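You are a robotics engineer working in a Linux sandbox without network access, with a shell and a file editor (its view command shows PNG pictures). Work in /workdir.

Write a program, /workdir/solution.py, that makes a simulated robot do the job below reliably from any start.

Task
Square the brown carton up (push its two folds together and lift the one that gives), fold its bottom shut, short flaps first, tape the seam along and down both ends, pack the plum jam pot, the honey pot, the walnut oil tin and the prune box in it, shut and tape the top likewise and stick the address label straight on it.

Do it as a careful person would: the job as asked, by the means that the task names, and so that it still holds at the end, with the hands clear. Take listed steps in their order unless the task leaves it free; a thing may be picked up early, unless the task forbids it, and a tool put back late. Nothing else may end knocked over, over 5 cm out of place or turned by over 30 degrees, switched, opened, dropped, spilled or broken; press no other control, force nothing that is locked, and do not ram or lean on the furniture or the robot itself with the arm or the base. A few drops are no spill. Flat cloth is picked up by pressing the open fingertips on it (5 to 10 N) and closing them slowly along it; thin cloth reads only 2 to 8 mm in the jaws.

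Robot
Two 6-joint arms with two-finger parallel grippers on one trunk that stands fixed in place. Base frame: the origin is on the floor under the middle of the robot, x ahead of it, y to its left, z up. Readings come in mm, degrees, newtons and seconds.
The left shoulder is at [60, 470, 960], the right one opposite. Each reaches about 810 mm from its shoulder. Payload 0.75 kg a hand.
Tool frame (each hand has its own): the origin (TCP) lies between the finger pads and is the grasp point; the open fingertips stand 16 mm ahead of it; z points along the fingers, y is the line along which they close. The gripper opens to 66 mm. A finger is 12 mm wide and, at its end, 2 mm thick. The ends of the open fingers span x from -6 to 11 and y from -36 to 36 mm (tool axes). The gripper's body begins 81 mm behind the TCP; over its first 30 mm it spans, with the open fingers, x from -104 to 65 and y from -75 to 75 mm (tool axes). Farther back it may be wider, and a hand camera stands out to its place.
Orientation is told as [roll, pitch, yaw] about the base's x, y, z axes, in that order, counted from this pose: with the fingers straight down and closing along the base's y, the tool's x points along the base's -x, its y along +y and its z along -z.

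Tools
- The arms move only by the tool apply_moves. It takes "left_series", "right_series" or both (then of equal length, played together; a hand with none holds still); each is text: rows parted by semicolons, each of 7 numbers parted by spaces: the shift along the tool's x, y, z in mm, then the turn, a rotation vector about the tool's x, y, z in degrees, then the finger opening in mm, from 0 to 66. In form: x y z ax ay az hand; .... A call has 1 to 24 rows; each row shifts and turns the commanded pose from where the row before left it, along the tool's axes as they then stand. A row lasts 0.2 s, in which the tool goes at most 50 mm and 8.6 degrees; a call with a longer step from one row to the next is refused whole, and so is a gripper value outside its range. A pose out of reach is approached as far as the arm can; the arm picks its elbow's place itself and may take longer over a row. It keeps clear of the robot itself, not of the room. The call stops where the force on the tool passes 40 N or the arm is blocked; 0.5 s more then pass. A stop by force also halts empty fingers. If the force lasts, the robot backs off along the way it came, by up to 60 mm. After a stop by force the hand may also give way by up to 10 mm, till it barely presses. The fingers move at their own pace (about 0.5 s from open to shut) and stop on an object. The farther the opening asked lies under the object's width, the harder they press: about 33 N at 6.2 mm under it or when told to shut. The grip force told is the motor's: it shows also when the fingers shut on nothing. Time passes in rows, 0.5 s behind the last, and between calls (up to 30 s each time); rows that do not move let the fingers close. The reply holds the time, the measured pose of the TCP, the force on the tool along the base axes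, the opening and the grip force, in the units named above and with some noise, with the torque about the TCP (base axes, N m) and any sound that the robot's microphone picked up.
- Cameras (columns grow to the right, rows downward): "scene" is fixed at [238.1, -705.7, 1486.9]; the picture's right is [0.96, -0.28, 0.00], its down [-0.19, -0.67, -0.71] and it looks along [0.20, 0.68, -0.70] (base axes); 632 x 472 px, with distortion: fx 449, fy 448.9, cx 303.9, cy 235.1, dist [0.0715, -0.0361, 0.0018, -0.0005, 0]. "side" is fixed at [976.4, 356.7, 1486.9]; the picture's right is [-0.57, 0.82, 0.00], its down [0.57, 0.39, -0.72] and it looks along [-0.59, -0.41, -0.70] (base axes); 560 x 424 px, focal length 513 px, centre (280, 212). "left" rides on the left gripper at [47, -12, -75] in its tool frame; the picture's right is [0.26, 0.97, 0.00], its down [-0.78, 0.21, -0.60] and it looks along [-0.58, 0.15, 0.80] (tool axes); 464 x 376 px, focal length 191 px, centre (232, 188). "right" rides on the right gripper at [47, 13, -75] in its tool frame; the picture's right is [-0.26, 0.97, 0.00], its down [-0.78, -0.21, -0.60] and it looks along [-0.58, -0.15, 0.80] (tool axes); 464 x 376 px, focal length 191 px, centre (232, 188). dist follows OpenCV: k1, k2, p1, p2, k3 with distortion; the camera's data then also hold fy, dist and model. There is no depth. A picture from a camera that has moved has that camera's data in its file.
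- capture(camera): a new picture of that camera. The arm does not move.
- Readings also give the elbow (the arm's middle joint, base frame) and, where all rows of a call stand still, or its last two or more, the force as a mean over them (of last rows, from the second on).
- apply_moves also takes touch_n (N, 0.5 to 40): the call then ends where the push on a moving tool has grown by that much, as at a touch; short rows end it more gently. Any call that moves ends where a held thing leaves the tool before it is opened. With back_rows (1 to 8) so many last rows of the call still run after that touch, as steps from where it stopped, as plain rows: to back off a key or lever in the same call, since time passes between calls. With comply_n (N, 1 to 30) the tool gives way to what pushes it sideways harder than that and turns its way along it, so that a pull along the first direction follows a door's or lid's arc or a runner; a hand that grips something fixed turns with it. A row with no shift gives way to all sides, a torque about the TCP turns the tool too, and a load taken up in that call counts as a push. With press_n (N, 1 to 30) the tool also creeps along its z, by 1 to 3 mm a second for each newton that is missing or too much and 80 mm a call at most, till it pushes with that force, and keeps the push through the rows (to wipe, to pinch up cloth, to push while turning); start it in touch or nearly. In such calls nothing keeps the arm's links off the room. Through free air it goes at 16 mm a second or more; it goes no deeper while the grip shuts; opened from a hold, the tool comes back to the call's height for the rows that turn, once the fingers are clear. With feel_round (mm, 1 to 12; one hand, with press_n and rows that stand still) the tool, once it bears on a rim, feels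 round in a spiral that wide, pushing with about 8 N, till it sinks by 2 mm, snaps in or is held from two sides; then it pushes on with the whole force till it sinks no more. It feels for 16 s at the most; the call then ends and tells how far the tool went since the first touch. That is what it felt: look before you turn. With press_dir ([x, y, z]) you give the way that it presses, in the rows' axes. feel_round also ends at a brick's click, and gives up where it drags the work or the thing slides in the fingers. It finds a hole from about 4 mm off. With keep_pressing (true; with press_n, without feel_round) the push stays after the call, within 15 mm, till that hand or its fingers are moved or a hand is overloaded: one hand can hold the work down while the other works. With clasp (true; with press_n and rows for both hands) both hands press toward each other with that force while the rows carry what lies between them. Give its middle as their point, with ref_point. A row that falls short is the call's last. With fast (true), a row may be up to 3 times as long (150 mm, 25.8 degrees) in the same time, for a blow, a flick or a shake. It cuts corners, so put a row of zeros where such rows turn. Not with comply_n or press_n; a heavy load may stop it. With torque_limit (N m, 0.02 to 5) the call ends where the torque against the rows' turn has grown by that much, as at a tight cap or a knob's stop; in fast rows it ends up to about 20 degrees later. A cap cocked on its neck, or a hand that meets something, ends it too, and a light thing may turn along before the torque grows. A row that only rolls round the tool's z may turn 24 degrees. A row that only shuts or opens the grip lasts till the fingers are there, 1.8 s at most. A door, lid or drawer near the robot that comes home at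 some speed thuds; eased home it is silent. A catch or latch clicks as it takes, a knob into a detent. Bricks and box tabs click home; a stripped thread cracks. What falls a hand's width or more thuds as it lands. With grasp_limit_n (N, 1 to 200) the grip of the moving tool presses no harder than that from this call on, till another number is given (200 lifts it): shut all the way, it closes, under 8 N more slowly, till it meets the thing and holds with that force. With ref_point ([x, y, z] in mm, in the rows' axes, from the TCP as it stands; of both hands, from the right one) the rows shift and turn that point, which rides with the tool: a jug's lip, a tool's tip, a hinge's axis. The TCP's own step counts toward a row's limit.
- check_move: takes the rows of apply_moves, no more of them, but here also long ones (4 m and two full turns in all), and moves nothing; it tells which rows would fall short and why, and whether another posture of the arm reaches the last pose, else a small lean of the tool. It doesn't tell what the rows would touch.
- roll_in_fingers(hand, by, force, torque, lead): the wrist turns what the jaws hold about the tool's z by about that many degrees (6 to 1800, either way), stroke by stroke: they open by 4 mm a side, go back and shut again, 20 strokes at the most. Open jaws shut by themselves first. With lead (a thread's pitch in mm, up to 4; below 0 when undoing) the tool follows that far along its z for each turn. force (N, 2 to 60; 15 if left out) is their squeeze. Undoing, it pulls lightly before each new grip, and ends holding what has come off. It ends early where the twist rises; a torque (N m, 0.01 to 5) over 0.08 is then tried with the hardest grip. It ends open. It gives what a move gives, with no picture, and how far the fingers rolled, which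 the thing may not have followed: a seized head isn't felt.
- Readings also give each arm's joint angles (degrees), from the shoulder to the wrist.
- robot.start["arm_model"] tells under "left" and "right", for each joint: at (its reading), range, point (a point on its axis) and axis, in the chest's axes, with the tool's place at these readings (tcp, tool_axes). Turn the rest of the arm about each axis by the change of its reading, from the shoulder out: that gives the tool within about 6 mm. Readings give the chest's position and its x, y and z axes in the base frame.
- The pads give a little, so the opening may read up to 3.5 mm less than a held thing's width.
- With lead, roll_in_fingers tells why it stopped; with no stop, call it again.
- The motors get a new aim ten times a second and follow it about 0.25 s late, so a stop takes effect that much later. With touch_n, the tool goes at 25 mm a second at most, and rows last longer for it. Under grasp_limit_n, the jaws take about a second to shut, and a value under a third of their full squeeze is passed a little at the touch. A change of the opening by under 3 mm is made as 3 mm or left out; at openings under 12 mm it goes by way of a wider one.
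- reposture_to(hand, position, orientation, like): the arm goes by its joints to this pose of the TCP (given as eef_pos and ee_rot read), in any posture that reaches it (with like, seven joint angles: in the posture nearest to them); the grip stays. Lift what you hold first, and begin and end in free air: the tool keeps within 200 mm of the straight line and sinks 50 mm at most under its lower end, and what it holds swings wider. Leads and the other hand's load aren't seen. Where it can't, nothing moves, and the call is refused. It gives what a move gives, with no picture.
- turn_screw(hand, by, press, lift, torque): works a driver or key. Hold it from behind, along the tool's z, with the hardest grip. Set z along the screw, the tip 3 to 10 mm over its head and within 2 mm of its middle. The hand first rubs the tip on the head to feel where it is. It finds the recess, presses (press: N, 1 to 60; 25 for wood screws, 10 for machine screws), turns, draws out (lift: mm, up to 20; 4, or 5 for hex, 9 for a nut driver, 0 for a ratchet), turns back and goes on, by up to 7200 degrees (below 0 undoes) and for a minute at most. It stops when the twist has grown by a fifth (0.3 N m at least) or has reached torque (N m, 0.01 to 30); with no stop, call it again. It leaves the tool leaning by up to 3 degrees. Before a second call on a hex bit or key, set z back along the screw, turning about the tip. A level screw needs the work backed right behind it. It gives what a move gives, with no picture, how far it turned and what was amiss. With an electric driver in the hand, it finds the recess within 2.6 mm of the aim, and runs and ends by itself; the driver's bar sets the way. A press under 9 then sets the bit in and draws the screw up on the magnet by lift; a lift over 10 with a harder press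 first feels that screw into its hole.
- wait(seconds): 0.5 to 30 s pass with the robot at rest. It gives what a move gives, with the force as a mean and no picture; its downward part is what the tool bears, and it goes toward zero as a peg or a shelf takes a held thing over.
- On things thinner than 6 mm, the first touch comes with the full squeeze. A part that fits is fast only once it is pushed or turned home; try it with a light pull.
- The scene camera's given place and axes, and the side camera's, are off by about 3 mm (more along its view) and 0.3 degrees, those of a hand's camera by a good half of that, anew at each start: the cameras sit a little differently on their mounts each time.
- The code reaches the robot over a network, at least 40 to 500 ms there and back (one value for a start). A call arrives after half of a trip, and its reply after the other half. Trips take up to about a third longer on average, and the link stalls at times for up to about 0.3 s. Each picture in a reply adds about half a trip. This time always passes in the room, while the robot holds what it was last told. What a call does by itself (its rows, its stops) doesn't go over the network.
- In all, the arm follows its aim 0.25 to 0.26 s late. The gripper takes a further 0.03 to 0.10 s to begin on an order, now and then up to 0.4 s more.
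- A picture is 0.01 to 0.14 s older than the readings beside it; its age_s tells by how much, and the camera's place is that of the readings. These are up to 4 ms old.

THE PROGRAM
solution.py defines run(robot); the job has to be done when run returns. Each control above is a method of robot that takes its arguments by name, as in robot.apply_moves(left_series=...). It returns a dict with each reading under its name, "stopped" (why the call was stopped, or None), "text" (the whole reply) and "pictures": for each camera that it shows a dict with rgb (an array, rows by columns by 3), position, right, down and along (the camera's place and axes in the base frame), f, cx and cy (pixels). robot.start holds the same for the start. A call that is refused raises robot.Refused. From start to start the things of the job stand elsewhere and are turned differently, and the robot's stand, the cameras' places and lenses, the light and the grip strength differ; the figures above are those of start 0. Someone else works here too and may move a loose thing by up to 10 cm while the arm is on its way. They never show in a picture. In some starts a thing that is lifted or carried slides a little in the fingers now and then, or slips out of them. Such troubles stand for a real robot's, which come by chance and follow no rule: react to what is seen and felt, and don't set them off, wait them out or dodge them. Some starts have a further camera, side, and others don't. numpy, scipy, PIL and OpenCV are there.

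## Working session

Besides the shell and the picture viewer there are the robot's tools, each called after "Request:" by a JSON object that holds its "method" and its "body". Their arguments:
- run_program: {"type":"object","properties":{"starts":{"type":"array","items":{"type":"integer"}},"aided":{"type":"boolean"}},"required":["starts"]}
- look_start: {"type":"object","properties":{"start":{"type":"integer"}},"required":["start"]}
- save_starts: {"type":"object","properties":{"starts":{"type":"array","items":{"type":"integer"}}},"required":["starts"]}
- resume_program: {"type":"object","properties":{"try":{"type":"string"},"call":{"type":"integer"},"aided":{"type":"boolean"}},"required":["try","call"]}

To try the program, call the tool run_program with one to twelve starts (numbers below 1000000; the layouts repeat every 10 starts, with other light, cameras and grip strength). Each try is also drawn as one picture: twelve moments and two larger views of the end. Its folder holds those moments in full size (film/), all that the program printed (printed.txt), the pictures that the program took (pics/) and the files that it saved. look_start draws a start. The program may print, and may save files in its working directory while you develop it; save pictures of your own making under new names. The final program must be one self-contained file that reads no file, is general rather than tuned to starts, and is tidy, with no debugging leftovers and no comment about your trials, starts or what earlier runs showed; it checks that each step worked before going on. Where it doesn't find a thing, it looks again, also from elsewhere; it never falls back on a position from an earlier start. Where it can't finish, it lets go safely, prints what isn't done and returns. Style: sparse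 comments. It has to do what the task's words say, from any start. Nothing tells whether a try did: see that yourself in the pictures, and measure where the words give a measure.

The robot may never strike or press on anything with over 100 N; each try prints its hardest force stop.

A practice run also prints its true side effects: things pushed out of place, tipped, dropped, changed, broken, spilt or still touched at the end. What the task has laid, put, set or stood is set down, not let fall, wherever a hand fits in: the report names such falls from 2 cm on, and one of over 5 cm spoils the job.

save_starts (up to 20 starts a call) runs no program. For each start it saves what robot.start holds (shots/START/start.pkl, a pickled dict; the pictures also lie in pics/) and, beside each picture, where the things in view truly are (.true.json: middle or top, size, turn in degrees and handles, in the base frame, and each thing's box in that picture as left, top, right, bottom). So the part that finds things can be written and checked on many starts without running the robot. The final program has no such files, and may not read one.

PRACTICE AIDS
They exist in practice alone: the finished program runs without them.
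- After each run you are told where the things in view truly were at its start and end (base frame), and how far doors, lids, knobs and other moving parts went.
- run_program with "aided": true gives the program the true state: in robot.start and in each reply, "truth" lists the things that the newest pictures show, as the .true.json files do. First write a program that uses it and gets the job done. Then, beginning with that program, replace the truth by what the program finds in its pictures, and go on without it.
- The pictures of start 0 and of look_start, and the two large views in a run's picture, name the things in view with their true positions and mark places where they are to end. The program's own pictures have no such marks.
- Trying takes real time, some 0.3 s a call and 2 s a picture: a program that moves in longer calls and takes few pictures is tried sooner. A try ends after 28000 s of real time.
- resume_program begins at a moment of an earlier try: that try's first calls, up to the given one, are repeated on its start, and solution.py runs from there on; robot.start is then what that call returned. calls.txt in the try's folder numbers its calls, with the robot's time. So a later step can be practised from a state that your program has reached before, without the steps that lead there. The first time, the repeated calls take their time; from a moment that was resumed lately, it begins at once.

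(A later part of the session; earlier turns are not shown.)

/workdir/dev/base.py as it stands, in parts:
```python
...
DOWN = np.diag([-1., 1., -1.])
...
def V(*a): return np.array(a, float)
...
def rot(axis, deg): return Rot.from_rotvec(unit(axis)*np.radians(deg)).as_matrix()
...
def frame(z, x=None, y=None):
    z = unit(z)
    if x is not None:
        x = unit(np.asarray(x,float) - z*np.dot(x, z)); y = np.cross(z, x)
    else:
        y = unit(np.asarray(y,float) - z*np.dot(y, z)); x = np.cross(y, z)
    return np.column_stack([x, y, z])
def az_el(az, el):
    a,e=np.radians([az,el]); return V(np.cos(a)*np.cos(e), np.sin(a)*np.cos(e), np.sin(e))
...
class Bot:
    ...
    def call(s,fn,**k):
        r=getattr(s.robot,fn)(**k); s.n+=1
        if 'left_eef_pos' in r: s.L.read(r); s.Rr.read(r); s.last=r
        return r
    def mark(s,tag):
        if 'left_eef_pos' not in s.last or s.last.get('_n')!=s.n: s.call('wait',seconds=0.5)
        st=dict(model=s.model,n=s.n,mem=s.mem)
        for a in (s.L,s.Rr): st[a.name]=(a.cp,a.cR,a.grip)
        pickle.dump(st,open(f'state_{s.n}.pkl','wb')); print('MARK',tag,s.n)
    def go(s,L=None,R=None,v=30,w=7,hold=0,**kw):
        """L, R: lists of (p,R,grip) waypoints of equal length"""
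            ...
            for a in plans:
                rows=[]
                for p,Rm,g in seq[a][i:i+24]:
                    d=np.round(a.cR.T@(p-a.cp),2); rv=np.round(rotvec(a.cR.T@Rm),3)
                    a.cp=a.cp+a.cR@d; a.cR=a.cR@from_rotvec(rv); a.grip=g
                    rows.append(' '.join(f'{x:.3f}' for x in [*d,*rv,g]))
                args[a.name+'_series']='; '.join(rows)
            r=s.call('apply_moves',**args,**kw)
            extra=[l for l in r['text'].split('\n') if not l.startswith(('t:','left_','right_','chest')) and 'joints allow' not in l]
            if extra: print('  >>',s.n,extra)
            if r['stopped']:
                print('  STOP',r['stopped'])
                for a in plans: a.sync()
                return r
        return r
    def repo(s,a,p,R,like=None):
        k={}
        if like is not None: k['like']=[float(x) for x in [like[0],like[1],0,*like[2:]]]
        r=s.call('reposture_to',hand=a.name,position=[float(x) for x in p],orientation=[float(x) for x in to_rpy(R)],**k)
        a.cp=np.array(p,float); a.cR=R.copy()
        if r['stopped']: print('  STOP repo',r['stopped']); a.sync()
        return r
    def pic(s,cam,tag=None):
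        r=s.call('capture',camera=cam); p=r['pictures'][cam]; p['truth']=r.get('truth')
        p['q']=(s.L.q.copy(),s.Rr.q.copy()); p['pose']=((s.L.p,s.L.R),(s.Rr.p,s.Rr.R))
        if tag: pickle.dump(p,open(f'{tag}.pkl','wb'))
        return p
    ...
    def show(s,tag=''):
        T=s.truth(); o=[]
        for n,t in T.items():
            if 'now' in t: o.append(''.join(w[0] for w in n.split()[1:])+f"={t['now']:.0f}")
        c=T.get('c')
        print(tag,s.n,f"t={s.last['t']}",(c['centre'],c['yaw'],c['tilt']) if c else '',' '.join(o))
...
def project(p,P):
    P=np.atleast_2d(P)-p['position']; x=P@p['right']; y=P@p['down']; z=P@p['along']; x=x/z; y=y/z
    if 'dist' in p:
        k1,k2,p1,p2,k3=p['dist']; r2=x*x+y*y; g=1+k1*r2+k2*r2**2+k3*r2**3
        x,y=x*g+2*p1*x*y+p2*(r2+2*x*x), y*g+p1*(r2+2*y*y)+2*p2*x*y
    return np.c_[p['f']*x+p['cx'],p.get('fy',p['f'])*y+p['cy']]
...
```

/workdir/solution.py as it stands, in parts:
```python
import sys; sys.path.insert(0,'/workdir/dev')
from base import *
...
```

View /workdir/tmp/a.png

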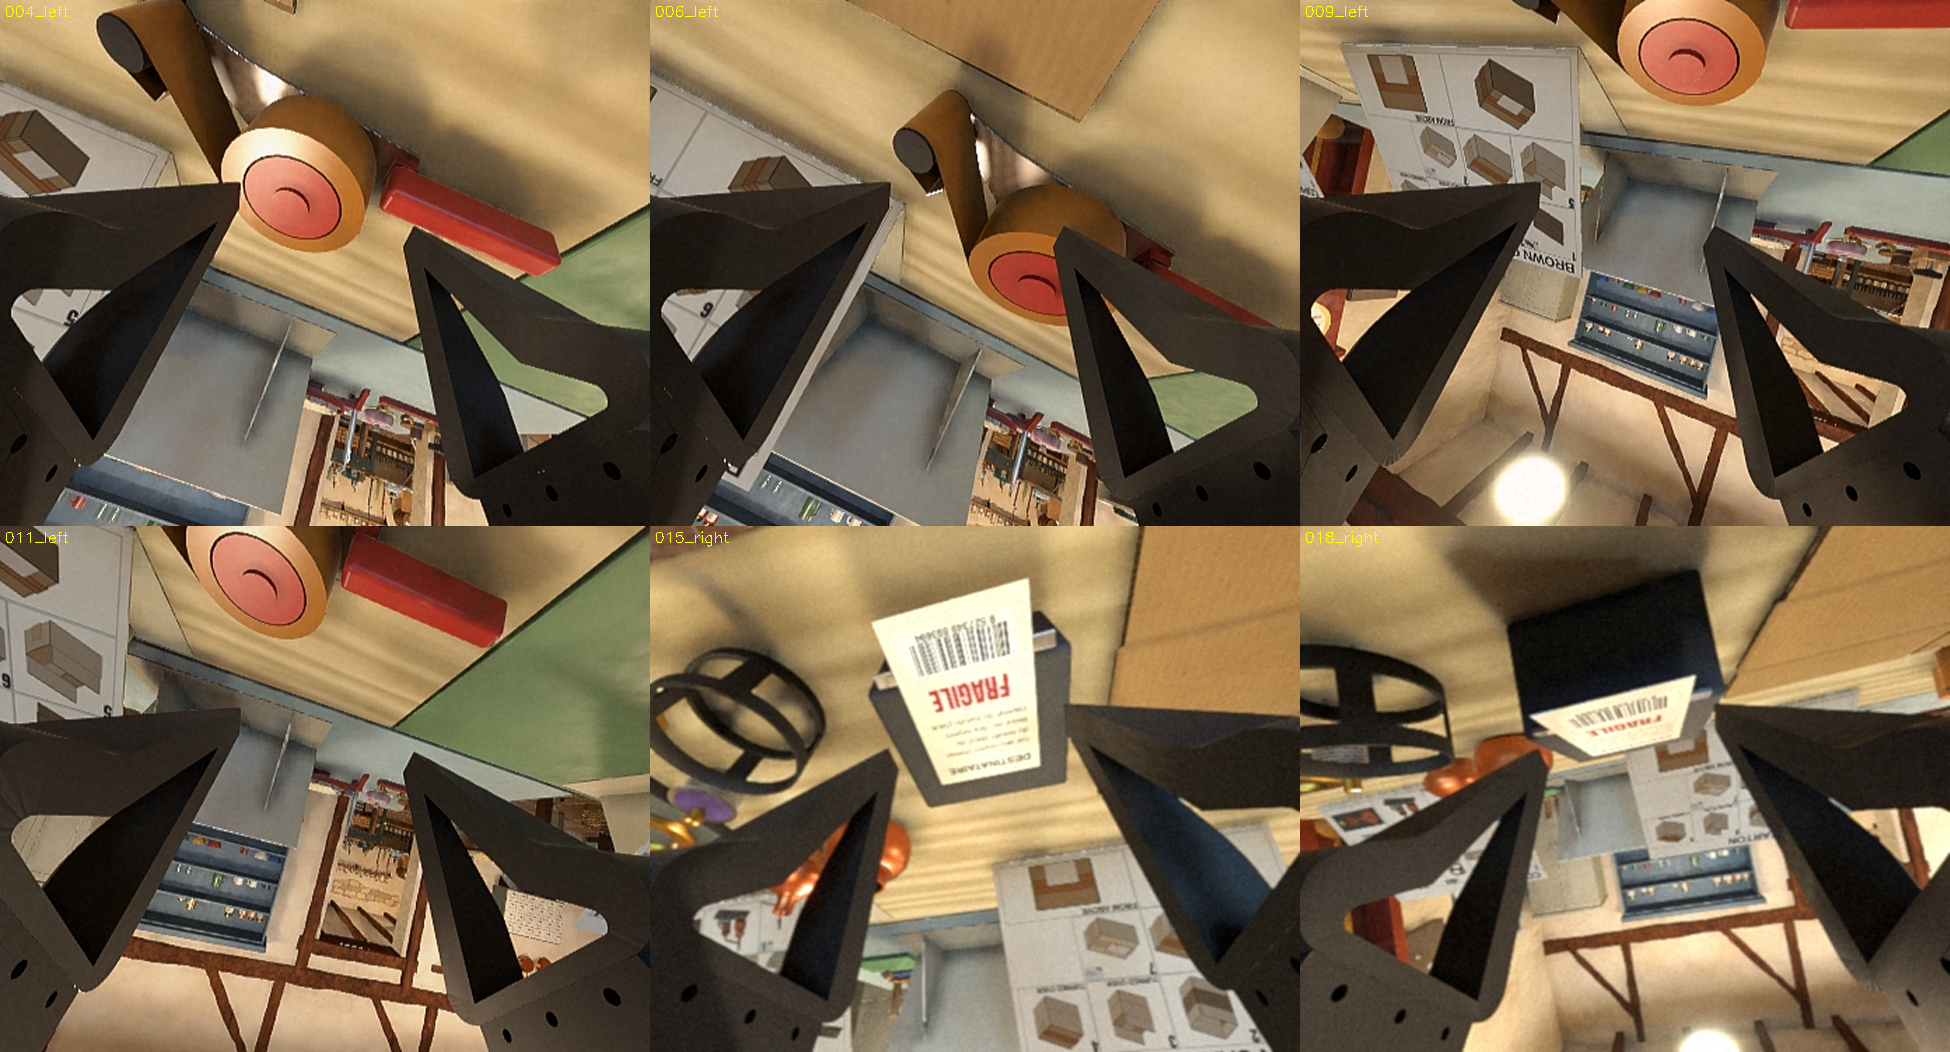

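```bash
cd /workdir; cat > tmp/t.py <<'EOF'
import sys; sys.path.insert(0,'/workdir/dev')
from base import *
def ortho(p,z,x0,x1,y0,y1,s):
    xs=np.arange(x1,x0,-1/s); ys=np.arange(y1,y0,-1/s)
    P=np.stack([*np.meshgrid(xs,ys,indexing='ij'),np.full((len(xs),len(ys)),z)],-1)
    uv=project(p,P.reshape(-1,3)).reshape(len(xs),len(ys),2).astype(np.float32)
    im=cv2.remap(p['rgb'][:,:,::-1].copy(),uv[...,0],uv[...,1],cv2.INTER_CUBIC)
    for x in range(int(np.ceil(x0/50)*50),x1,50): 
        cv2.line(im,(0,int((x1-x)*s)),(im.shape[1],int((x1-x)*s)),(255,255,0),1); cv2.putText(im,str(x),(2,int((x1-x)*s)-2),0,0.4,(255,255,255))
    for y in range(int(np.ceil(y0/50)*50),y1,50):
        cv2.line(im,(int((y1-y)*s),0),(int((y1-y)*s),im.shape[0]),(255,255,0),1); cv2.putText(im,str(y),(int((y1-y)*s)+2,12),0,0.4,(255,255,255))
    return im
a=pickle.load(open('runs/003_start3/g1.pkl','rb')); b=pickle.load(open('runs/003_start3/g2.pkl','rb'))
o=np.vstack([ortho(a,795,580,770,30,400,2.4),ortho(b,795,580,770,30,400,2.4)])
z1=cv2.resize(a['rgb'][0:130,55:245,::-1],None,fx=4,fy=4,interpolation=cv2.INTER_CUBIC)
z2=cv2.resize(b['rgb'][55:185,150:340,::-1],None,fx=4,fy=4,interpolation=cv2.INTER_CUBIC)
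z=np.vstack([z1,z2]); z=(255*(z/255.)**0.7).astype(np.uint8)
o=cv2.copyMakeBorder(o,0,z.shape[0]-o.shape[0],0,0,0)
cv2.imwrite('tmp/a.png',np.hstack([o,z]))
EOF
python3 tmp/t.py; sed -n '/^def ortho/,/return im/p' tmp/t.py >> dev/base.py
```

```text
(no output)
```

View /workdir/tmp/a.png

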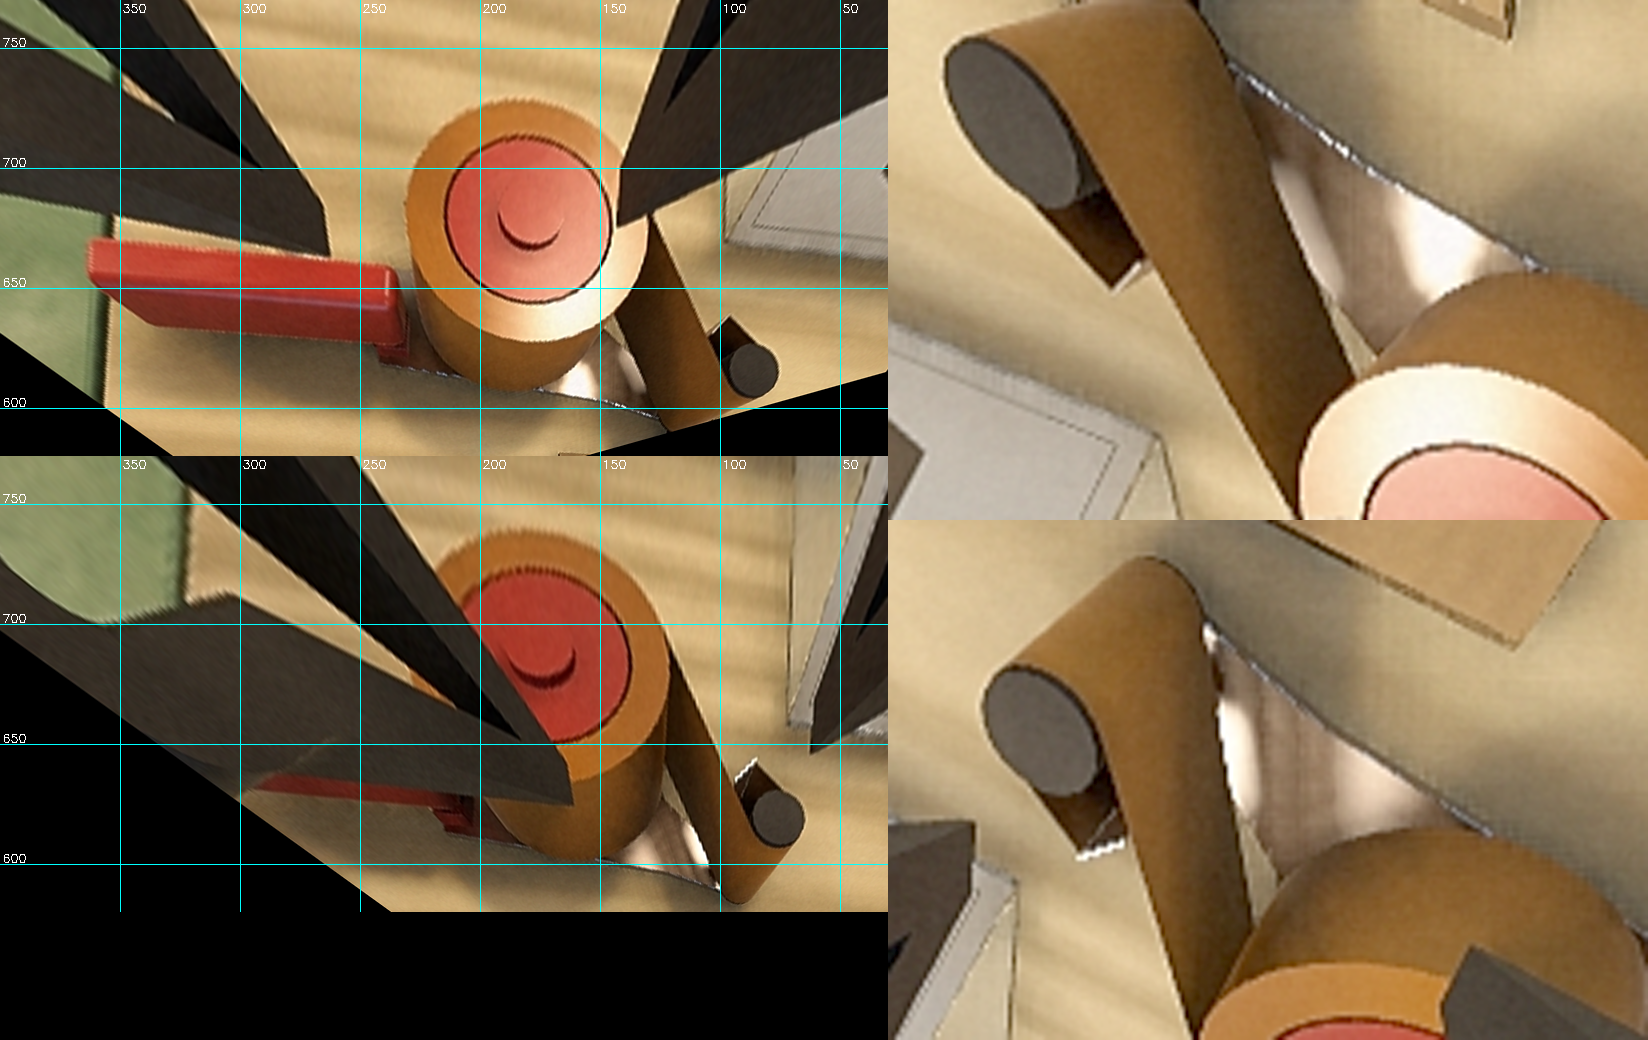

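```bash
cd /workdir; cat > solution.py <<'EOF'
import sys; sys.path.insert(0,'/workdir/dev')
from base import *
def run(robot):
    b=Bot(robot); L=b.L; R=b.Rr
    c=robot.start['pictures']['scene']
    P=c['position']+430*c['along']+70*c['right']
    z=c['right']
    for tag,Rm,g in (('y',frame(z,y=c['along']),66),('x',frame(z,x=c['along']),66),('x0',frame(z,x=c['along']),0),('xm',frame(z,x=-c['along']),0)):
        try:
            b.repo(R,P,Rm); b.go(R=(None,None,g),hold=3); print(R); b.pic('scene',tag)
        except robot.Refused as e: print(tag,e)
    b.repo(R,V(400,-250,950),DOWN); print(R)
    b.go(R=(None,None,66))
    RR=frame(az_el(90,-80),x=-Y); RL=frame(az_el(-90,-50),x=Y)
    def tip(p,Rm): return (p-16*Rm[:,2],Rm)
    b.go(L=tip(V(473,165,900),RL),R=tip(V(473,-245,900),RR))
    b.go(L=tip(V(473,160,765),RL),R=tip(V(473,-245,765),RR),hold=2); print(L); print(R)
    b.go(L=tip(V(473,160,742),RL),R=tip(V(473,-245,740),RR),v=8,hold=2); print(L); print(R)
    b.pic('scene'); b.pic('left'); b.pic('right'); b.show()
    b.go(L=tip(V(473,146,742),RL),R=tip(V(473,-222,740),RR),v=8,hold=2); print(L); print(R); b.show()
    b.mark('push')
    for a in (8,16,30,45,60,75,90):
        t=np.radians(a); Rm=frame(az_el(90,-80+a*0.3),x=-Y)
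        b.go(R=tip(V(473,-75-146*np.cos(t),738+140*np.sin(t)),Rm),v=10,hold=2); print(L); print(R); b.show(a)
        if a in (30,90): b.pic('scene')
    b.mark('up')
    b.go(R=tip(V(473,-160,880),Rm),v=10,hold=2); b.show('rel'); b.pic('scene')
    b.call('wait',seconds=10); b.show('rel')
EOF
```

```text
(no output)
```

Request:
{"method": "run_program", "body": {"starts": [3], "aided": true}}

```text
start 3: the program ran to its end; ended at 55 s after 35 calls; force stops 1, the hardest at 40 N; side effects: pk oil is still touched; pk oil does not stay where it was left; picture: runs/004_start3/film.png
truly, at the start (base frame, mm): brown carton middle [473.0, 35.0, 742.0], turned -90.0 degrees; plum jam pot middle [407.0, 255.0, 771.0], turned -152.0 degrees; brown carton inside top [428.0, 35.0, 818.0], turned -90.0 degrees; honey pot middle [384.0, 364.0, 771.0], turned 133.0 degrees; walnut oil tin middle [505.0, 248.0, 770.0], turned 145.0 degrees; prune box middle [498.0, 345.0, 760.0], turned 54.0 degrees; address label middle [410.0, -340.0, 815.0], turned -90.0 degrees; brown carton back bottom flap middle [384.0, -115.0, 751.0], turned to 0.0 degrees (shut 90.0, open 0.0); brown carton left bottom flap middle [388.0, 70.0, 748.0], turned to 0.0 degrees (shut 90.0, open 0.0); brown carton right bottom flap middle [388.0, -150.0, 744.0], turned to -0.0 degrees (shut 90.0, open 0.0); brown carton front bottom flap middle [384.0, 35.0, 742.0], turned to 0.0 degrees (shut 90.0, open 0.0); brown carton left wall middle [473.0, 70.0, 748.0], turned to 2.0 degrees (shut 90.0, open 0.0); brown carton back wall middle [473.0, -115.0, 751.0], turned to 178.0 degrees (shut 90.0, open 0.0); brown carton right wall middle [473.0, -150.0, 744.0], turned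 to 2.0 degrees (shut 90.0, open 0.0); brown carton left top flap middle [558.0, 70.0, 748.0], turned to 0.0 degrees (shut 90.0, open 0.0); red tape gun middle [677.0, 211.0, 769.0], turned -90.0 degrees
truly, at the end (base frame, mm): brown carton middle [473.0, 35.0, 742.0], turned -90.0 degrees; plum jam pot middle [407.0, 255.0, 771.0], turned -152.0 degrees; brown carton inside top [429.0, 36.0, 818.0], turned -90.0 degrees; honey pot middle [384.0, 364.0, 771.0], turned 133.0 degrees; walnut oil tin middle [510.0, 241.0, 775.0], turned 144.0 degrees; prune box middle [498.0, 345.0, 760.0], turned 54.0 degrees; address label middle [410.0, -340.0, 815.0], turned -90.0 degrees; brown carton left wall middle [474.0, 70.0, 748.0], turned to 2.0 degrees (shut 90.0, open 0.0); brown carton left top flap middle [559.0, 70.0, 748.0], turned to 0.0 degrees (shut 90.0, open 0.0); brown carton left bottom flap middle [389.0, 71.0, 748.0], turned to 0.0 degrees (shut 90.0, open 0.0); brown carton front top flap middle [562.0, 35.0, 742.0], turned to 0.0 degrees (shut 90.0, open 0.0); brown carton right wall middle [472.0, -150.0, 744.0], turned to 2.0 degrees (shut 90.0, open 0.0); brown carton back wall middle [473.0, -115.0, 751.0], turned to 178.0 degrees (shut 90.0, open 0.0); brown carton front bottom flap middle [385.0, 36.0, 742.0], turned to 0.0 degrees (shut 90.0, open 0.0); brown carton right top flap middle [557.0, -150.0, 744.0], turned to -0.0 degrees (shut 90.0, open 0.0); brown carton back top flap middle [561.0, -115.0, 751.0], turned to 0.0 degrees (shut 90.0, open 0.0)
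truly, parts that move: brown carton back bottom flap turns from 90 (shut) to 0 (open) degrees: 0 at the start, 0 to 0 on the way, 0 at the end; brown carton left bottom flap turns from 90 (shut) to 0 (open) degrees: 0 at the start, 0 to 0 on the way, 0 at the end; brown carton right bottom flap turns from 90 (shut) to 0 (open) degrees: -0 at the start, -0 to -0 on the way, -0 at the end; brown carton front bottom flap turns from 90 (shut) to 0 (open) degrees: 0 at the start, 0 to 0 on the way, 0 at the end; brown carton left wall turns from 90 (shut) to 0 (open) degrees: 2 at the start, 2 to 2 on the way, 2 at the end; brown carton back wall turns from 90 (shut) to 0 (open) degrees: 178 at the start, 178 to 178 on the way, 178 at the end; brown carton right wall turns from 90 (shut) to 0 (open) degrees: 2 at the start, 2 to 2 on the way, 2 at the end; brown carton left top flap turns from 90 (shut) to 0 (open) degrees: 0 at the start, 0 to 0 on the way, 0 at the end
 so far: 1, the hardest at 40 N']
l p[488.3 158.3 774.5] e[15.3  2.  20.2] de[-1.1 -3.8 -1. ] f[ 1.8  1.7 13.3] w66.0 q[  23   43   93   62   42 -116]
r p[ 475.5 -221.1  793.3] e[ 2.5 -1.7  1.2] de[-0.2 -0.2 -0.1] f[ 8.5  4.6 -6.9] w65.6 q[ 26  35  92  18  47 -76]
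16 24 t=31.4 ([473.0, 35.0, 742.0], -90.0, 0) lw=2 bw=178 ltf=0 btf=0 lbf=0 bbf=0 ftf=0 fbf=0
  >> 25 ['stops so far: 1, the hardest at 40 N']
l p[488.2 157.8 774.3] e[15.2  1.5 20. ] de[-1.1 -3.8 -1. ] f[ 2.3  1.5 13.2] w66.0 q[  23   43   93   62   42 -116]
r p[ 472.3 -210.8  821.1] e[-0.7 -4.2 -2. ] de[-0.5  0.2  0.1] f[ 2.5  1.4 -7.5] w65.6 q[ 25  32  92  22  50 -78]
30 25 t=33.2 ([473.0, 35.0, 742.0], -90.0, 0) lw=2 ltf=0 bw=178 lbf=0 bbf=0 btf=0 ftf=0 fbf=0
  >> 27 ['stops so far: 1, the hardest at 40 N']
l p[488.1 157.6 774.3] e[15.1  1.3 20. ] de[-1.1 -3.8 -1. ] f[ 2.3  1.3 13. ] w66.0 q[  23   43   93   62   42 -116]
r p[ 473.3 -190.2  849. ] e[ 0.3 -5.6 -2.7] de[-0.7  0.2 -0.2] f[ 1.6  0.6 -7.1] w65.6 q[ 26  30  91  26  52 -79]
45 27 t=35.1 ([473.0, 35.0, 742.0], -90.0, 0) lw=2 rw=2 ltf=0 bw=178 rtf=-0 lbf=0 btf=0 bbf=0
  >> 28 ['stops so far: 1, the hardest at 40 N']
l p[488.1 157.5 774.1] e[15.1  1.2 19.8] de[-1.1 -3.8 -0.9] f[ 2.5  0.8 12.6] w66.0 q[  23   43   93   62   42 -116]
r p[ 472.6 -161.7  871.5] e[-0.4 -6.2 -1.9] de[-0.8  0.  -0.4] f[ 1.9  1.3 -7. ] w65.6 q[ 28  30  88  30  52 -79]
60 28 t=36.9 ([473.0, 35.0, 742.0], -90.0, 0) lw=2 ltf=0 rw=2 bw=178 lbf=0 rtf=-0 bbf=0 btf=0 fbf=0
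  >> 29 ['stops so far: 1, the hardest at 40 N']
l p[488.  157.3 774. ] e[15.   1.  19.7] de[-1.1 -3.7 -0.9] f[ 2.7  0.7 12.5] w66.0 q[  23   43   93   62   42 -116]
r p[ 473.9 -127.6  896.4] e[ 0.9 -6.2  9.7] de[-0.1 -0.8 -0.3] f[-7.8 -4.9  0.7] w65.6 q[ 30  30  85  35  53 -79]
75 29 t=38.7 ([473.0, 35.0, 742.0], -90.0, 0) lw=2 ltf=0 bw=178 lbf=0 rw=2 btf=0 bbf=0 rtf=-0 fbf=0
  >> 30 ['stops so far: 1, the hardest at 40 N']
l p[488.1 157.2 773.9] e[15.1  0.9 19.6] de[-1.1 -3.7 -0.9] f[ 2.6  0.8 12.5] w66.0 q[  23   43   93   62   42 -116]
r p[474.7 -89.2 902.4] e[ 1.7 -4.6 11.6] de[ 0.  -0.9 -0.2] f[-9.4 -6.3  2.1] w65.6 q[ 32  33  81  40  52 -79]
90 30 t=40.5 ([473.0, 35.0, 742.0], -90.0, 0) lw=2 ltf=0 lbf=0 bw=178 rw=2 fbf=0 btf=0 bbf=0
MARK up 32
  >> 33 ['stops so far: 1, the hardest at 40 N']
rel 33 t=44.4 ([473.0, 35.0, 742.0], -90.0, 0) lw=2 ltf=0 lbf=0 rw=2 bw=178 rtf=-0 fbf=0 rbf=-0 btf=0
rel 35 t=55.1 ([473.0, 35.0, 742.0], -90.0, 0) lw=2 ltf=0 lbf=0 ftf=0 rw=2 bw=178 fbf=0 rtf=-0 btf=0
```

```bash
cd /workdir; head -22 runs/004_start3/printed.txt | cut -c1-250; cat > tmp/t.py <<'EOF'
import sys; sys.path.insert(0,'/workdir/dev')
from base import *
import glob
out=[]
for tag in ('y','x','x0','xm'):
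    f=f'runs/004_start3/{tag}.pkl'
    if not os.path.exists(f): continue
    p=pickle.load(open(f,'rb')); P,R=p['pose'][1]; s=2.2
    a=R[:,0] if tag=='y' else R[:,1]
    zs=np.arange(-260,40,1/s); us=np.arange(-130,110,1/s)
    G=P+zs[None,:,None]*R[:,2]+us[:,None,None]*a
    uv=project(p,G.reshape(-1,3)).reshape(len(us),len(zs),2).astype(np.float32)
    im=cv2.remap(p['rgb'][:,:,::-1].copy(),uv[...,0],uv[...,1],cv2.INTER_CUBIC); im=(255*(im/255.)**0.55).astype(np.uint8)
    for z in range(-250,40,50): cv2.line(im,(int((z+260)*s),0),(int((z+260)*s),999),(255,255,0)); cv2.putText(im,str(z),(int((z+260)*s)+2,12),0,0.4,(255,255,255))
    for u in range(-100,110,50): cv2.line(im,(0,int((u+130)*s)),(999,int((u+130)*s)),(255,255,0)); cv2.putText(im,str(u),(2,int((u+130)*s)-2),0,0.4,(255,255,255))
    out.append(im)
while len(out)<4: out.append(out[0]*0)
cv2.imwrite('tmp/b.png',np.vstack([np.hstack(out[:2]),np.hstack(out[2:])]))
EOF
python3 tmp/t.py;  python3 dev/mont.py 004 3 1 n=15-30
```

```text
r p[ 414.2 -389.1 1218.8] e[ 2.7  3.7 -7.7] de[-0.7  1.1 -0.2] f[5.6 7.6 2.1] w66.0 q[ 46 -15 114 -91  81  48]
r p[ 413.7 -389.4 1219.7] e[ 2.2  3.4 -6.8] de[-0.5  1.1  0.2] f[4.5 6.  1.3] w66.0 q[ 46 -16 114 -91  81 138]
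r p[ 413.6 -389.5 1219.6] e[ 2.1  3.3 -6.9] de[-0.6  1.1  0.2] f[4.2 5.6 1.2] w0.0 q[ 46 -16 114 -91  81 138]
r p[ 413.4 -389.8 1219.4] e[ 1.9  3.  -7.1] de[-0.2  0.9  0.2] f[3.9 4.8 0.8] w0.0 q[ 46 -16 114 -91  81 -42]
r p[ 395.5 -252.2  944.4] e[-4.5 -2.2 -5.6] de[-0.7  1.   0.6] f[-7.4 -5.3 -0.5] w0.0 q[33 12 97  0 72 32]
l p[472.8 170.1 780.9] e[-0.2 -0.2  3.6] de[-0.1 -0.  -0.3] f[-3.3  2.   4.4] w66.0 q[  22   40   96   59   44 -112]
r p[ 471.5 -248.7  778.7] e[-1.5 -0.9 -2.1] de[-0.3  0.7 -0.1] f[1.3 0.8 3.8] w65.6 q[ 24  36  94  12  47 -74]
  >> 17 ['stops so far: 1, the hardest at 40 N', 'stopped in row 6 (right hand): the force on the tool passed its limit at 40 N (the readings are from after the stop); the commanded pose is now the measured one']
  STOP stopped in row 6 (right hand): the force on the tool passed its limit at 40 N (the readings are from after the stop); the commanded pose is now the measured one
l p[482.3 162.8 776.4] e[0. 0. 0.] de[0. 0. 0.] f[-2.1  1.1 18.1] w66.0 q[  23   42   94   62   43 -118]
r p[ 471.2 -242.5  764.6] e[0. 0. 0.] de[0. 0. 0.] f[-8.3 -1.6 23.9] w65.6 q[ 25  38  94  14  45 -73]
 20 t=25.5 ([473.0, 35.0, 742.0], -90.0, 0) rw=2 lw=2 ltf=0 rbf=-0 bw=178 rtf=-0 lbf=0 bbf=0
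  >> 21 ['stops so far: 1, the hardest at 40 N']
l p[488.3 158.8 774.8] e[15.3  2.5 20.5] de[-1.1 -3.8 -1. ] f[ 0.1  2.5 14.5] w66.0 q[  23   43   93   62   42 -116]
r p[ 477.7 -227.7  768.7] e[ 4.7 -2.9 12.9] de[ 0.3 -1.  -0.5] f[-9.1 -4.8  3.5] w65.6 q[ 26  38  92  12  45 -72]
 21 t=27.6 ([473.0, 35.0, 742.0], -90.0, 0) lw=2 bw=178 ltf=0 btf=0 bbf=0 lbf=0 ftf=0 fbf=0
MARK push 22
  >> 23 ['stops so far: 1, the hardest at 40 N']
l p[488.3 158.5 774.6] e[15.3  2.2 20.3] de[-1.1 -3.8 -1. ] f[ 1.5  1.9 13.7] w66.0 q[  23   43   93   62   42 -116]
r p[ 475.4 -224.4  774.6] e[ 2.4 -1.4  1.5] de[-0.1 -0.3 -0.3] f[10.7  6.  -7.5] w65.6 q[ 26  38  92  15  46 -74]
8 23 t=30.1 ([473.0, 35.0, 742.0], -90.0, 0) lw=2 bw=178 ltf=0 btf=0 bbf=0 lbf=0 ftf=0 fbf=0
  >> 24 ['stops so far: 1, the hardest at 40 N']
4
```

View /workdir/tmp/b.png

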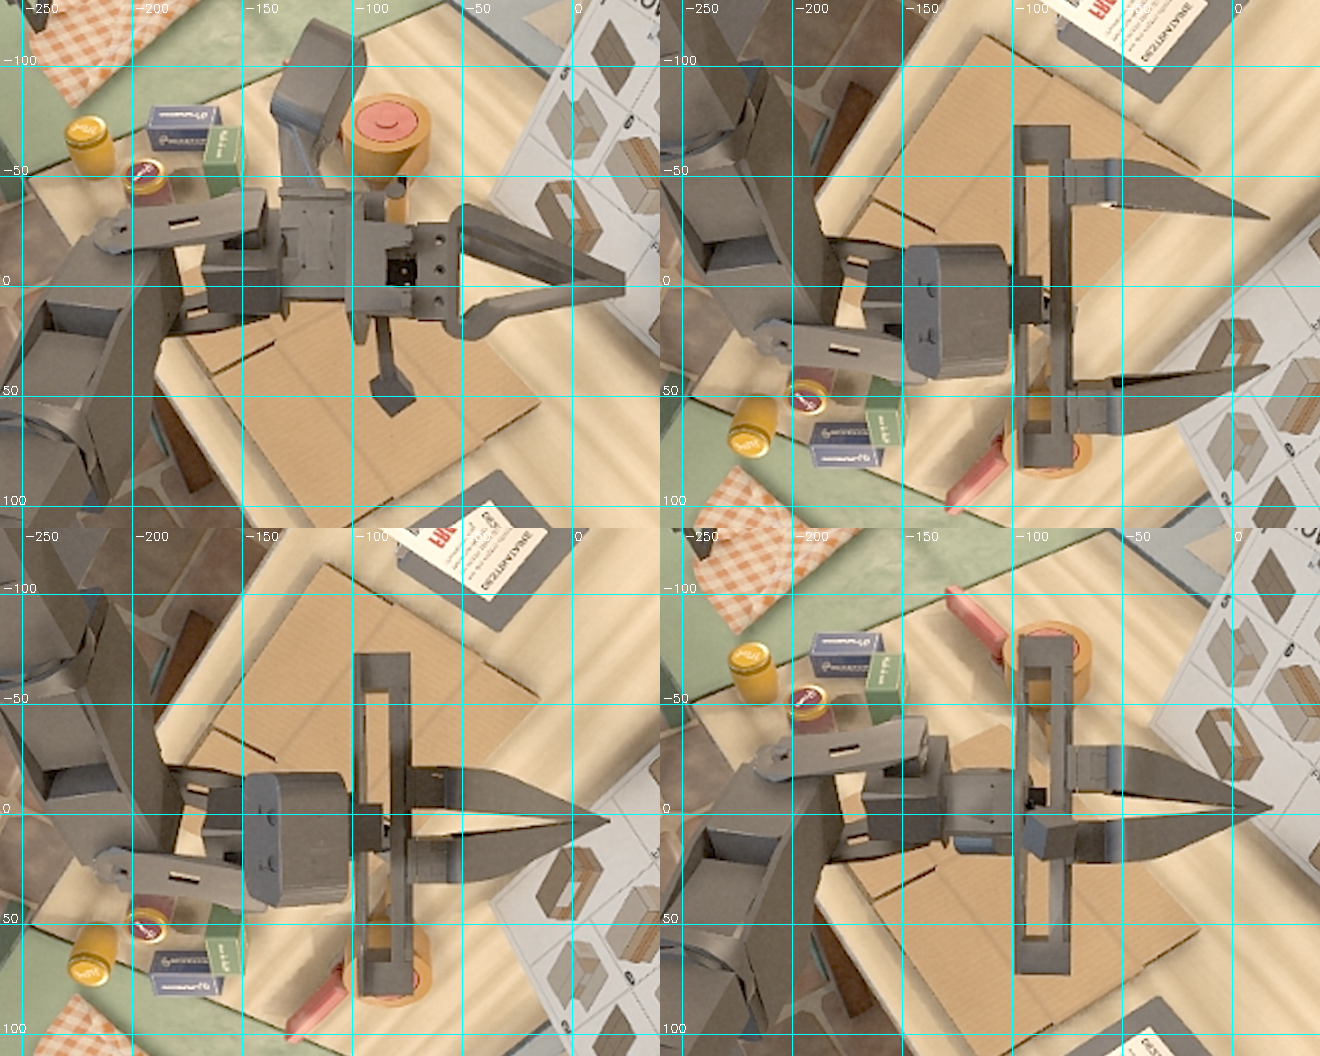

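View /workdir/tmp/a.png

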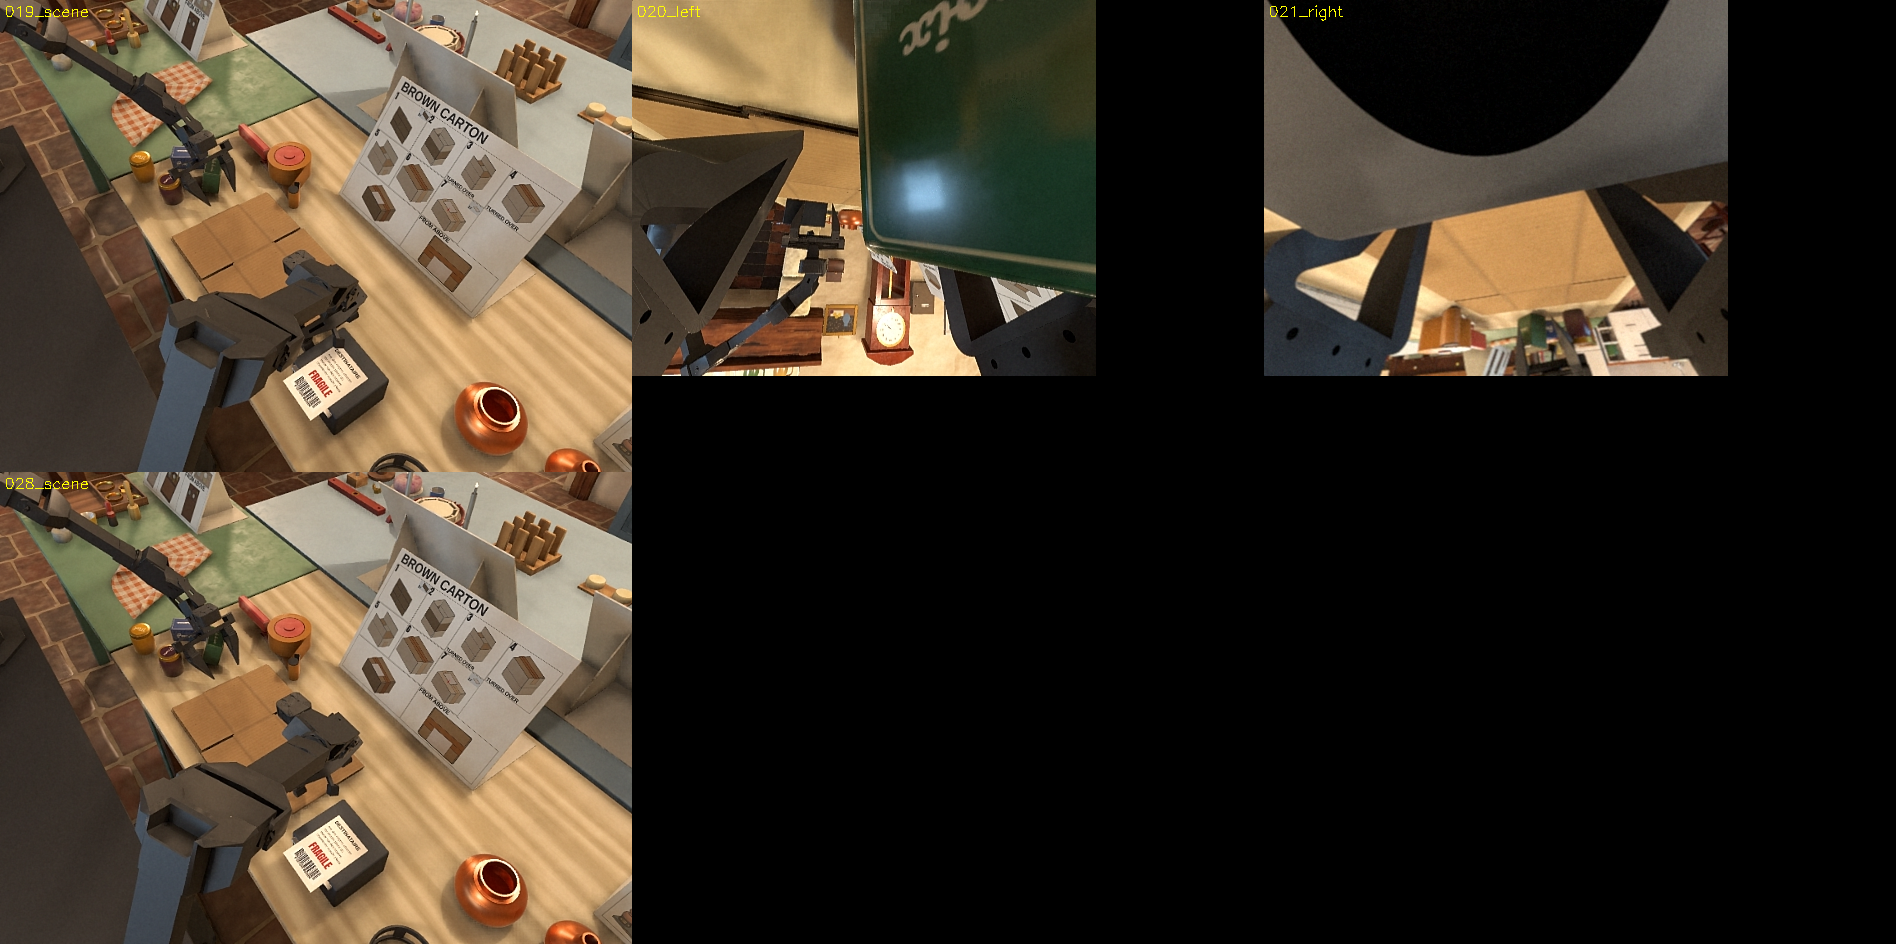

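```bash
cd /workdir
cat >> dev/base.py <<'EOF'
def _box(x,y,z,st=12):
    g=[np.linspace(a,b,max(2,int(np.ceil((b-a)/st))+1)) for a,b in (x,y,z)]
    return np.stack(np.meshgrid(*g,indexing='ij'),-1).reshape(-1,3)
def hand_local(name,g):
    s=-1 if name=='left' else 1
    P=[_box((-25,25),(-75,75),(-100,-74)),_box((-40,22),(-22,22),(-200,-100),20),_box((-110,-55),(-30,30),(-140,-95)),_box((38,62),(s*12-12,s*12+12),(-90,-66))]
    for sg in (-1,1):
        for z in (16,5,-6,-17,-28,-39,-50,-62):
            k=min(1,(16-z)/62); 
            P.append(_box((-5-25*k,9+21*k),sorted([sg*(g/2+5*k),sg*(g/2+2+min(24,(16-z)*0.45))]),(z,z)))
    return np.vstack(P)
def hand_pts(name,p,R,g): return hand_local(name,g)@R.T+p
def box_dist(P,c,size,yaw):
    Q=np.abs((P-c)@rot(Z,yaw))-np.asarray(size)/2
    return np.linalg.norm(np.maximum(Q,0),axis=1)+np.minimum(Q.max(1),0)
def tip(p,Rm,g=None): return (np.asarray(p,float)-16*Rm[:,2],Rm,g)
def settle(b,L=None,R=None,n=2,tol=1.5):
    for _ in range(n):
        k={}
        for key,a,t in (('L',b.L,L),('R',b.Rr,R)):
            if t is not None and np.linalg.norm(t[0]-a.p)>tol: k[key]=(a.cp+(t[0]-a.p),None)
        if not k: break
        b.go(**k,hold=1)
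EOF
sed -i "s/and 'joints allow' not in l\]/and 'joints allow' not in l and 'stops so far' not in l]/" dev/base.py
cat > solution.py <<'EOF'
import sys; sys.path.insert(0,'/workdir/dev')
from base import *
def run(robot):
    b=Bot(robot); L=b.L; R=b.Rr
    RR=frame(-Z,x=Y); RL=frame(-Z,x=-Y)
    b.go(L=tip(V(473,165,900),RL),R=tip(V(473,-245,900),RR),v=45,w=8.5)
    b.go(L=tip(V(473,165,765),RL),R=tip(V(473,-245,765),RR),hold=2); print(L); print(R)
    b.go(L=tip(V(473,165,738),RL),R=tip(V(473,-245,738),RR),v=8,hold=2); print(L); print(R)
    b.pic('left'); b.pic('right'); b.show()
    b.go(L=tip(V(473,146,738),RL),R=tip(V(473,-222,738),RR),v=8,hold=2); print(L); print(R); b.show()
    b.mark('push')
    for a,sh in ((6,0),(12,0),(20,0),(30,0),(45,0),(50,-60),(55,-120),(75,-120),(90,-120)):
        t=np.radians(a); Rm=frame(az_el(90,-90+a*0.3),x=Y); Rl=frame(az_el(-90,-90-sh*45/120),x=-Y)
        b.go(L=tip(V(473,146+sh,738-sh/20),Rl),R=tip(V(473,sh-75-144*np.cos(t),738+140*np.sin(t)),Rm),v=10,hold=2); print(L); print(R); b.show(a)
        if a in (20,45,90): b.pic('scene')
    b.mark('up')
    b.go(R=tip(V(473,-300,900),Rm),v=10,hold=2); b.show('rel'); b.pic('scene')
    b.call('wait',seconds=10); b.show('rel')
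EOF
```

```text
(no output)
```

Request:
{"method": "run_program", "body": {"starts": [3], "aided": true}}

```text
start 3: the program ran to its end; ended at 40 s after 23 calls; force stops 4, the hardest at 43 N; side effects: none; picture: runs/005_start3/film.png
truly, at the start (base frame, mm): brown carton middle [473.0, 35.0, 742.0], turned -90.0 degrees; plum jam pot middle [407.0, 255.0, 771.0], turned -152.0 degrees; brown carton inside top [428.0, 35.0, 818.0], turned -90.0 degrees; honey pot middle [384.0, 364.0, 771.0], turned 133.0 degrees; walnut oil tin middle [505.0, 248.0, 770.0], turned 145.0 degrees; prune box middle [498.0, 345.0, 760.0], turned 54.0 degrees; address label middle [410.0, -340.0, 815.0], turned -90.0 degrees; brown carton back bottom flap middle [384.0, -115.0, 751.0], turned to 0.0 degrees (shut 90.0, open 0.0); brown carton left bottom flap middle [388.0, 70.0, 748.0], turned to 0.0 degrees (shut 90.0, open 0.0); brown carton right bottom flap middle [388.0, -150.0, 744.0], turned to -0.0 degrees (shut 90.0, open 0.0); brown carton front bottom flap middle [384.0, 35.0, 742.0], turned to 0.0 degrees (shut 90.0, open 0.0); brown carton left wall middle [473.0, 70.0, 748.0], turned to 2.0 degrees (shut 90.0, open 0.0); brown carton back wall middle [473.0, -115.0, 751.0], turned to 178.0 degrees (shut 90.0, open 0.0); brown carton right wall middle [473.0, -150.0, 744.0], turned to 2.0 degrees (shut 90.0, open 0.0); brown carton left top flap middle [558.0, 70.0, 748.0], turned to 0.0 degrees (shut 90.0, open 0.0); red tape gun middle [677.0, 211.0, 769.0], turned -90.0 degrees
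truly, at the end (base frame, mm): brown carton middle [487.0, -11.0, 742.0], turned -86.0 degrees; plum jam pot middle [407.0, 255.0, 771.0], turned -152.0 degrees; brown carton inside top [442.0, -14.0, 818.0], turned -86.0 degrees; honey pot middle [384.0, 364.0, 771.0], turned 133.0 degrees; walnut oil tin middle [525.0, 215.0, 770.0], turned 148.0 degrees; prune box middle [498.0, 345.0, 760.0], turned 54.0 degrees; address label middle [410.0, -340.0, 815.0], turned -90.0 degrees; brown carton left wall middle [485.0, 24.0, 748.0], turned to 2.0 degrees (shut 90.0, open 0.0); brown carton left top flap middle [569.0, 29.0, 748.0], turned to 0.0 degrees (shut 90.0, open 0.0); brown carton front top flap middle [575.0, -6.0, 742.0], turned to 0.0 degrees (shut 90.0, open 0.0); brown carton left bottom flap middle [400.0, 18.0, 748.0], turned to 0.1 degrees (shut 90.0, open 0.0); brown carton front bottom flap middle [398.0, -17.0, 742.0], turned to 0.1 degrees (shut 90.0, open 0.0); label feeder middle [436.0, -340.0, 777.0], turned -90.0 degrees; brown carton back wall middle [497.0, -161.0, 751.0], turned to 178.0 degrees (shut 90.0, open 0.0); brown carton back top flap middle [585.0, -155.0, 751.0], turned to 0.3 degrees (shut 90.0, open 0.0); brown carton back bottom flap middle [408.0, -167.0, 751.0], turned to 0.3 degrees (shut 90.0, open 0.0)
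truly, parts that move: brown carton back bottom flap turns from 90 (shut) to 0 (open) degrees: 0 at the start, 0 to 0.3 on the way, 0.3 at the end; brown carton left bottom flap turns from 90 (shut) to 0 (open) degrees: 0 at the start, 0 to 0.1 on the way, 0.1 at the end; brown carton right bottom flap turns from 90 (shut) to 0 (open) degrees: -0 at the start, -0 to -0 on the way, -0 at the end; brown carton front bottom flap turns from 90 (shut) to 0 (open) degrees: 0 at the start, 0 to 0.1 on the way, 0.1 at the end; brown carton left wall turns from 90 (shut) to 0 (open) degrees: 2 at the start, 2 to 2 on the way, 2 at the end; brown carton back wall turns from 90 (shut) to 0 (open) degrees: 178 at the start, 178 to 178 on the way, 178 at the end; brown carton right wall turns from 90 (shut) to 0 (open) degrees: 2 at the start, 2 to 2 on the way, 2 at the end; brown carton left top flap turns from 90 (shut) to 0 (open) degrees: 0 at the start, 0 to 0 on the way, 0 at the end
 stopped in row 4 (left hand): the force on the tool passed its limit at 40 N (the readings are from after the stop); the commanded pose is now the measured one
l p[481.  159.6 756.3] e[0. 0. 0.] de[0. 0. 0.] f[-10.3   7.2   2.7] w66.0 q[ 35  49  73   3  57 124]
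r p[ 486.8 -225.4  846.8] e[0. 0. 0.] de[0. 0. 0.] f[-10.   -4.2   0.7] w66.0 q[ 25  32  86  13  57 109]
50 15 t=18.6 ([482.0, 35.0, 752.0], -89.0, 5) lw=2 ltf=0 lbf=0 bw=178 fbf=0 bbf=0 btf=0
  >> 16 ['stopped in row 14 (left hand): the force on the tool passed its limit at 43 N (the readings are from after the stop); the commanded pose is now the measured one']
  STOP stopped in row 14 (left hand): the force on the tool passed its limit at 43 N (the readings are from after the stop); the commanded pose is now the measured one
l p[498.3  50.2 800.2] e[0. 0. 0.] de[0. 0. 0.] f[ 2.5 -1.2  1.6] w66.0 q[34 48 76 56 40 82]
r p[ 472.3 -273.6  857.8] e[0. 0. 0.] de[0. 0. 0.] f[-8.9 -4.3  0.2] w66.0 q[19 25 96 18 56 99]
55 16 t=21.8 ([487.0, -11.0, 742.0], -86.0, 0) lw=2 ltf=0 lbf=0 fbf=0 bw=178 bbf=0 btf=0
  >> 17 ['stopped in row 7 (left hand): the force on the tool passed its limit at 42 N (the readings are from after the stop); the commanded pose is now the measured one']
  STOP stopped in row 7 (left hand): the force on the tool passed its limit at 42 N (the readings are from after the stop); the commanded pose is now the measured one
l p[493.4  34.2 808.8] e[0. 0. 0.] de[0. 0. 0.] f[ 3.4 -1.5 -0.7] w66.0 q[35 48 76 62 40 80]
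r p[ 472.1 -245.4  873.5] e[0. 0. 0.] de[0. 0. 0.] f[0.3 1.3 1.8] w66.0 q[20 25 94 24 57 98]
75 17 t=23.7 ([487.0, -11.0, 742.0], -86.0, 0) lw=2 ltf=0 lbf=0 fbf=0 bw=178 bbf=0 btf=0
  >> 18 ['stopped in row 7 (left hand): the force on the tool passed its limit at 40 N (the readings are from after the stop); the commanded pose is now the measured one']
  STOP stopped in row 7 (left hand): the force on the tool passed its limit at 40 N (the readings are from after the stop); the commanded pose is now the measured one
l p[487.5  25.4 807.4] e[0. 0. 0.] de[0. 0. 0.] f[ 5.1 -3.2  0.4] w66.0 q[36 49 76 64 40 79]
r p[ 472.6 -214.4  886.4] e[0. 0. 0.] de[0. 0. 0.] f[5.2 2.  0. ] w66.0 q[22 25 93 29 56 98]
90 18 t=25.6 ([487.0, -11.0, 742.0], -86.0, 0) lw=2 ltf=0 lbf=0 fbf=0 bw=178 bbf=0 btf=0
MARK up 20
rel 21 t=29.7 ([487.0, -11.0, 742.0], -86.0, 0) lw=2 ltf=0 lbf=0 fbf=0 bw=178 btf=0 bbf=0
rel 23 t=40.4 ([487.0, -11.0, 742.0], -86.0, 0) lw=2 ltf=0 ftf=0 lbf=0 fbf=0 bw=178 btf=0 bbf=0
```

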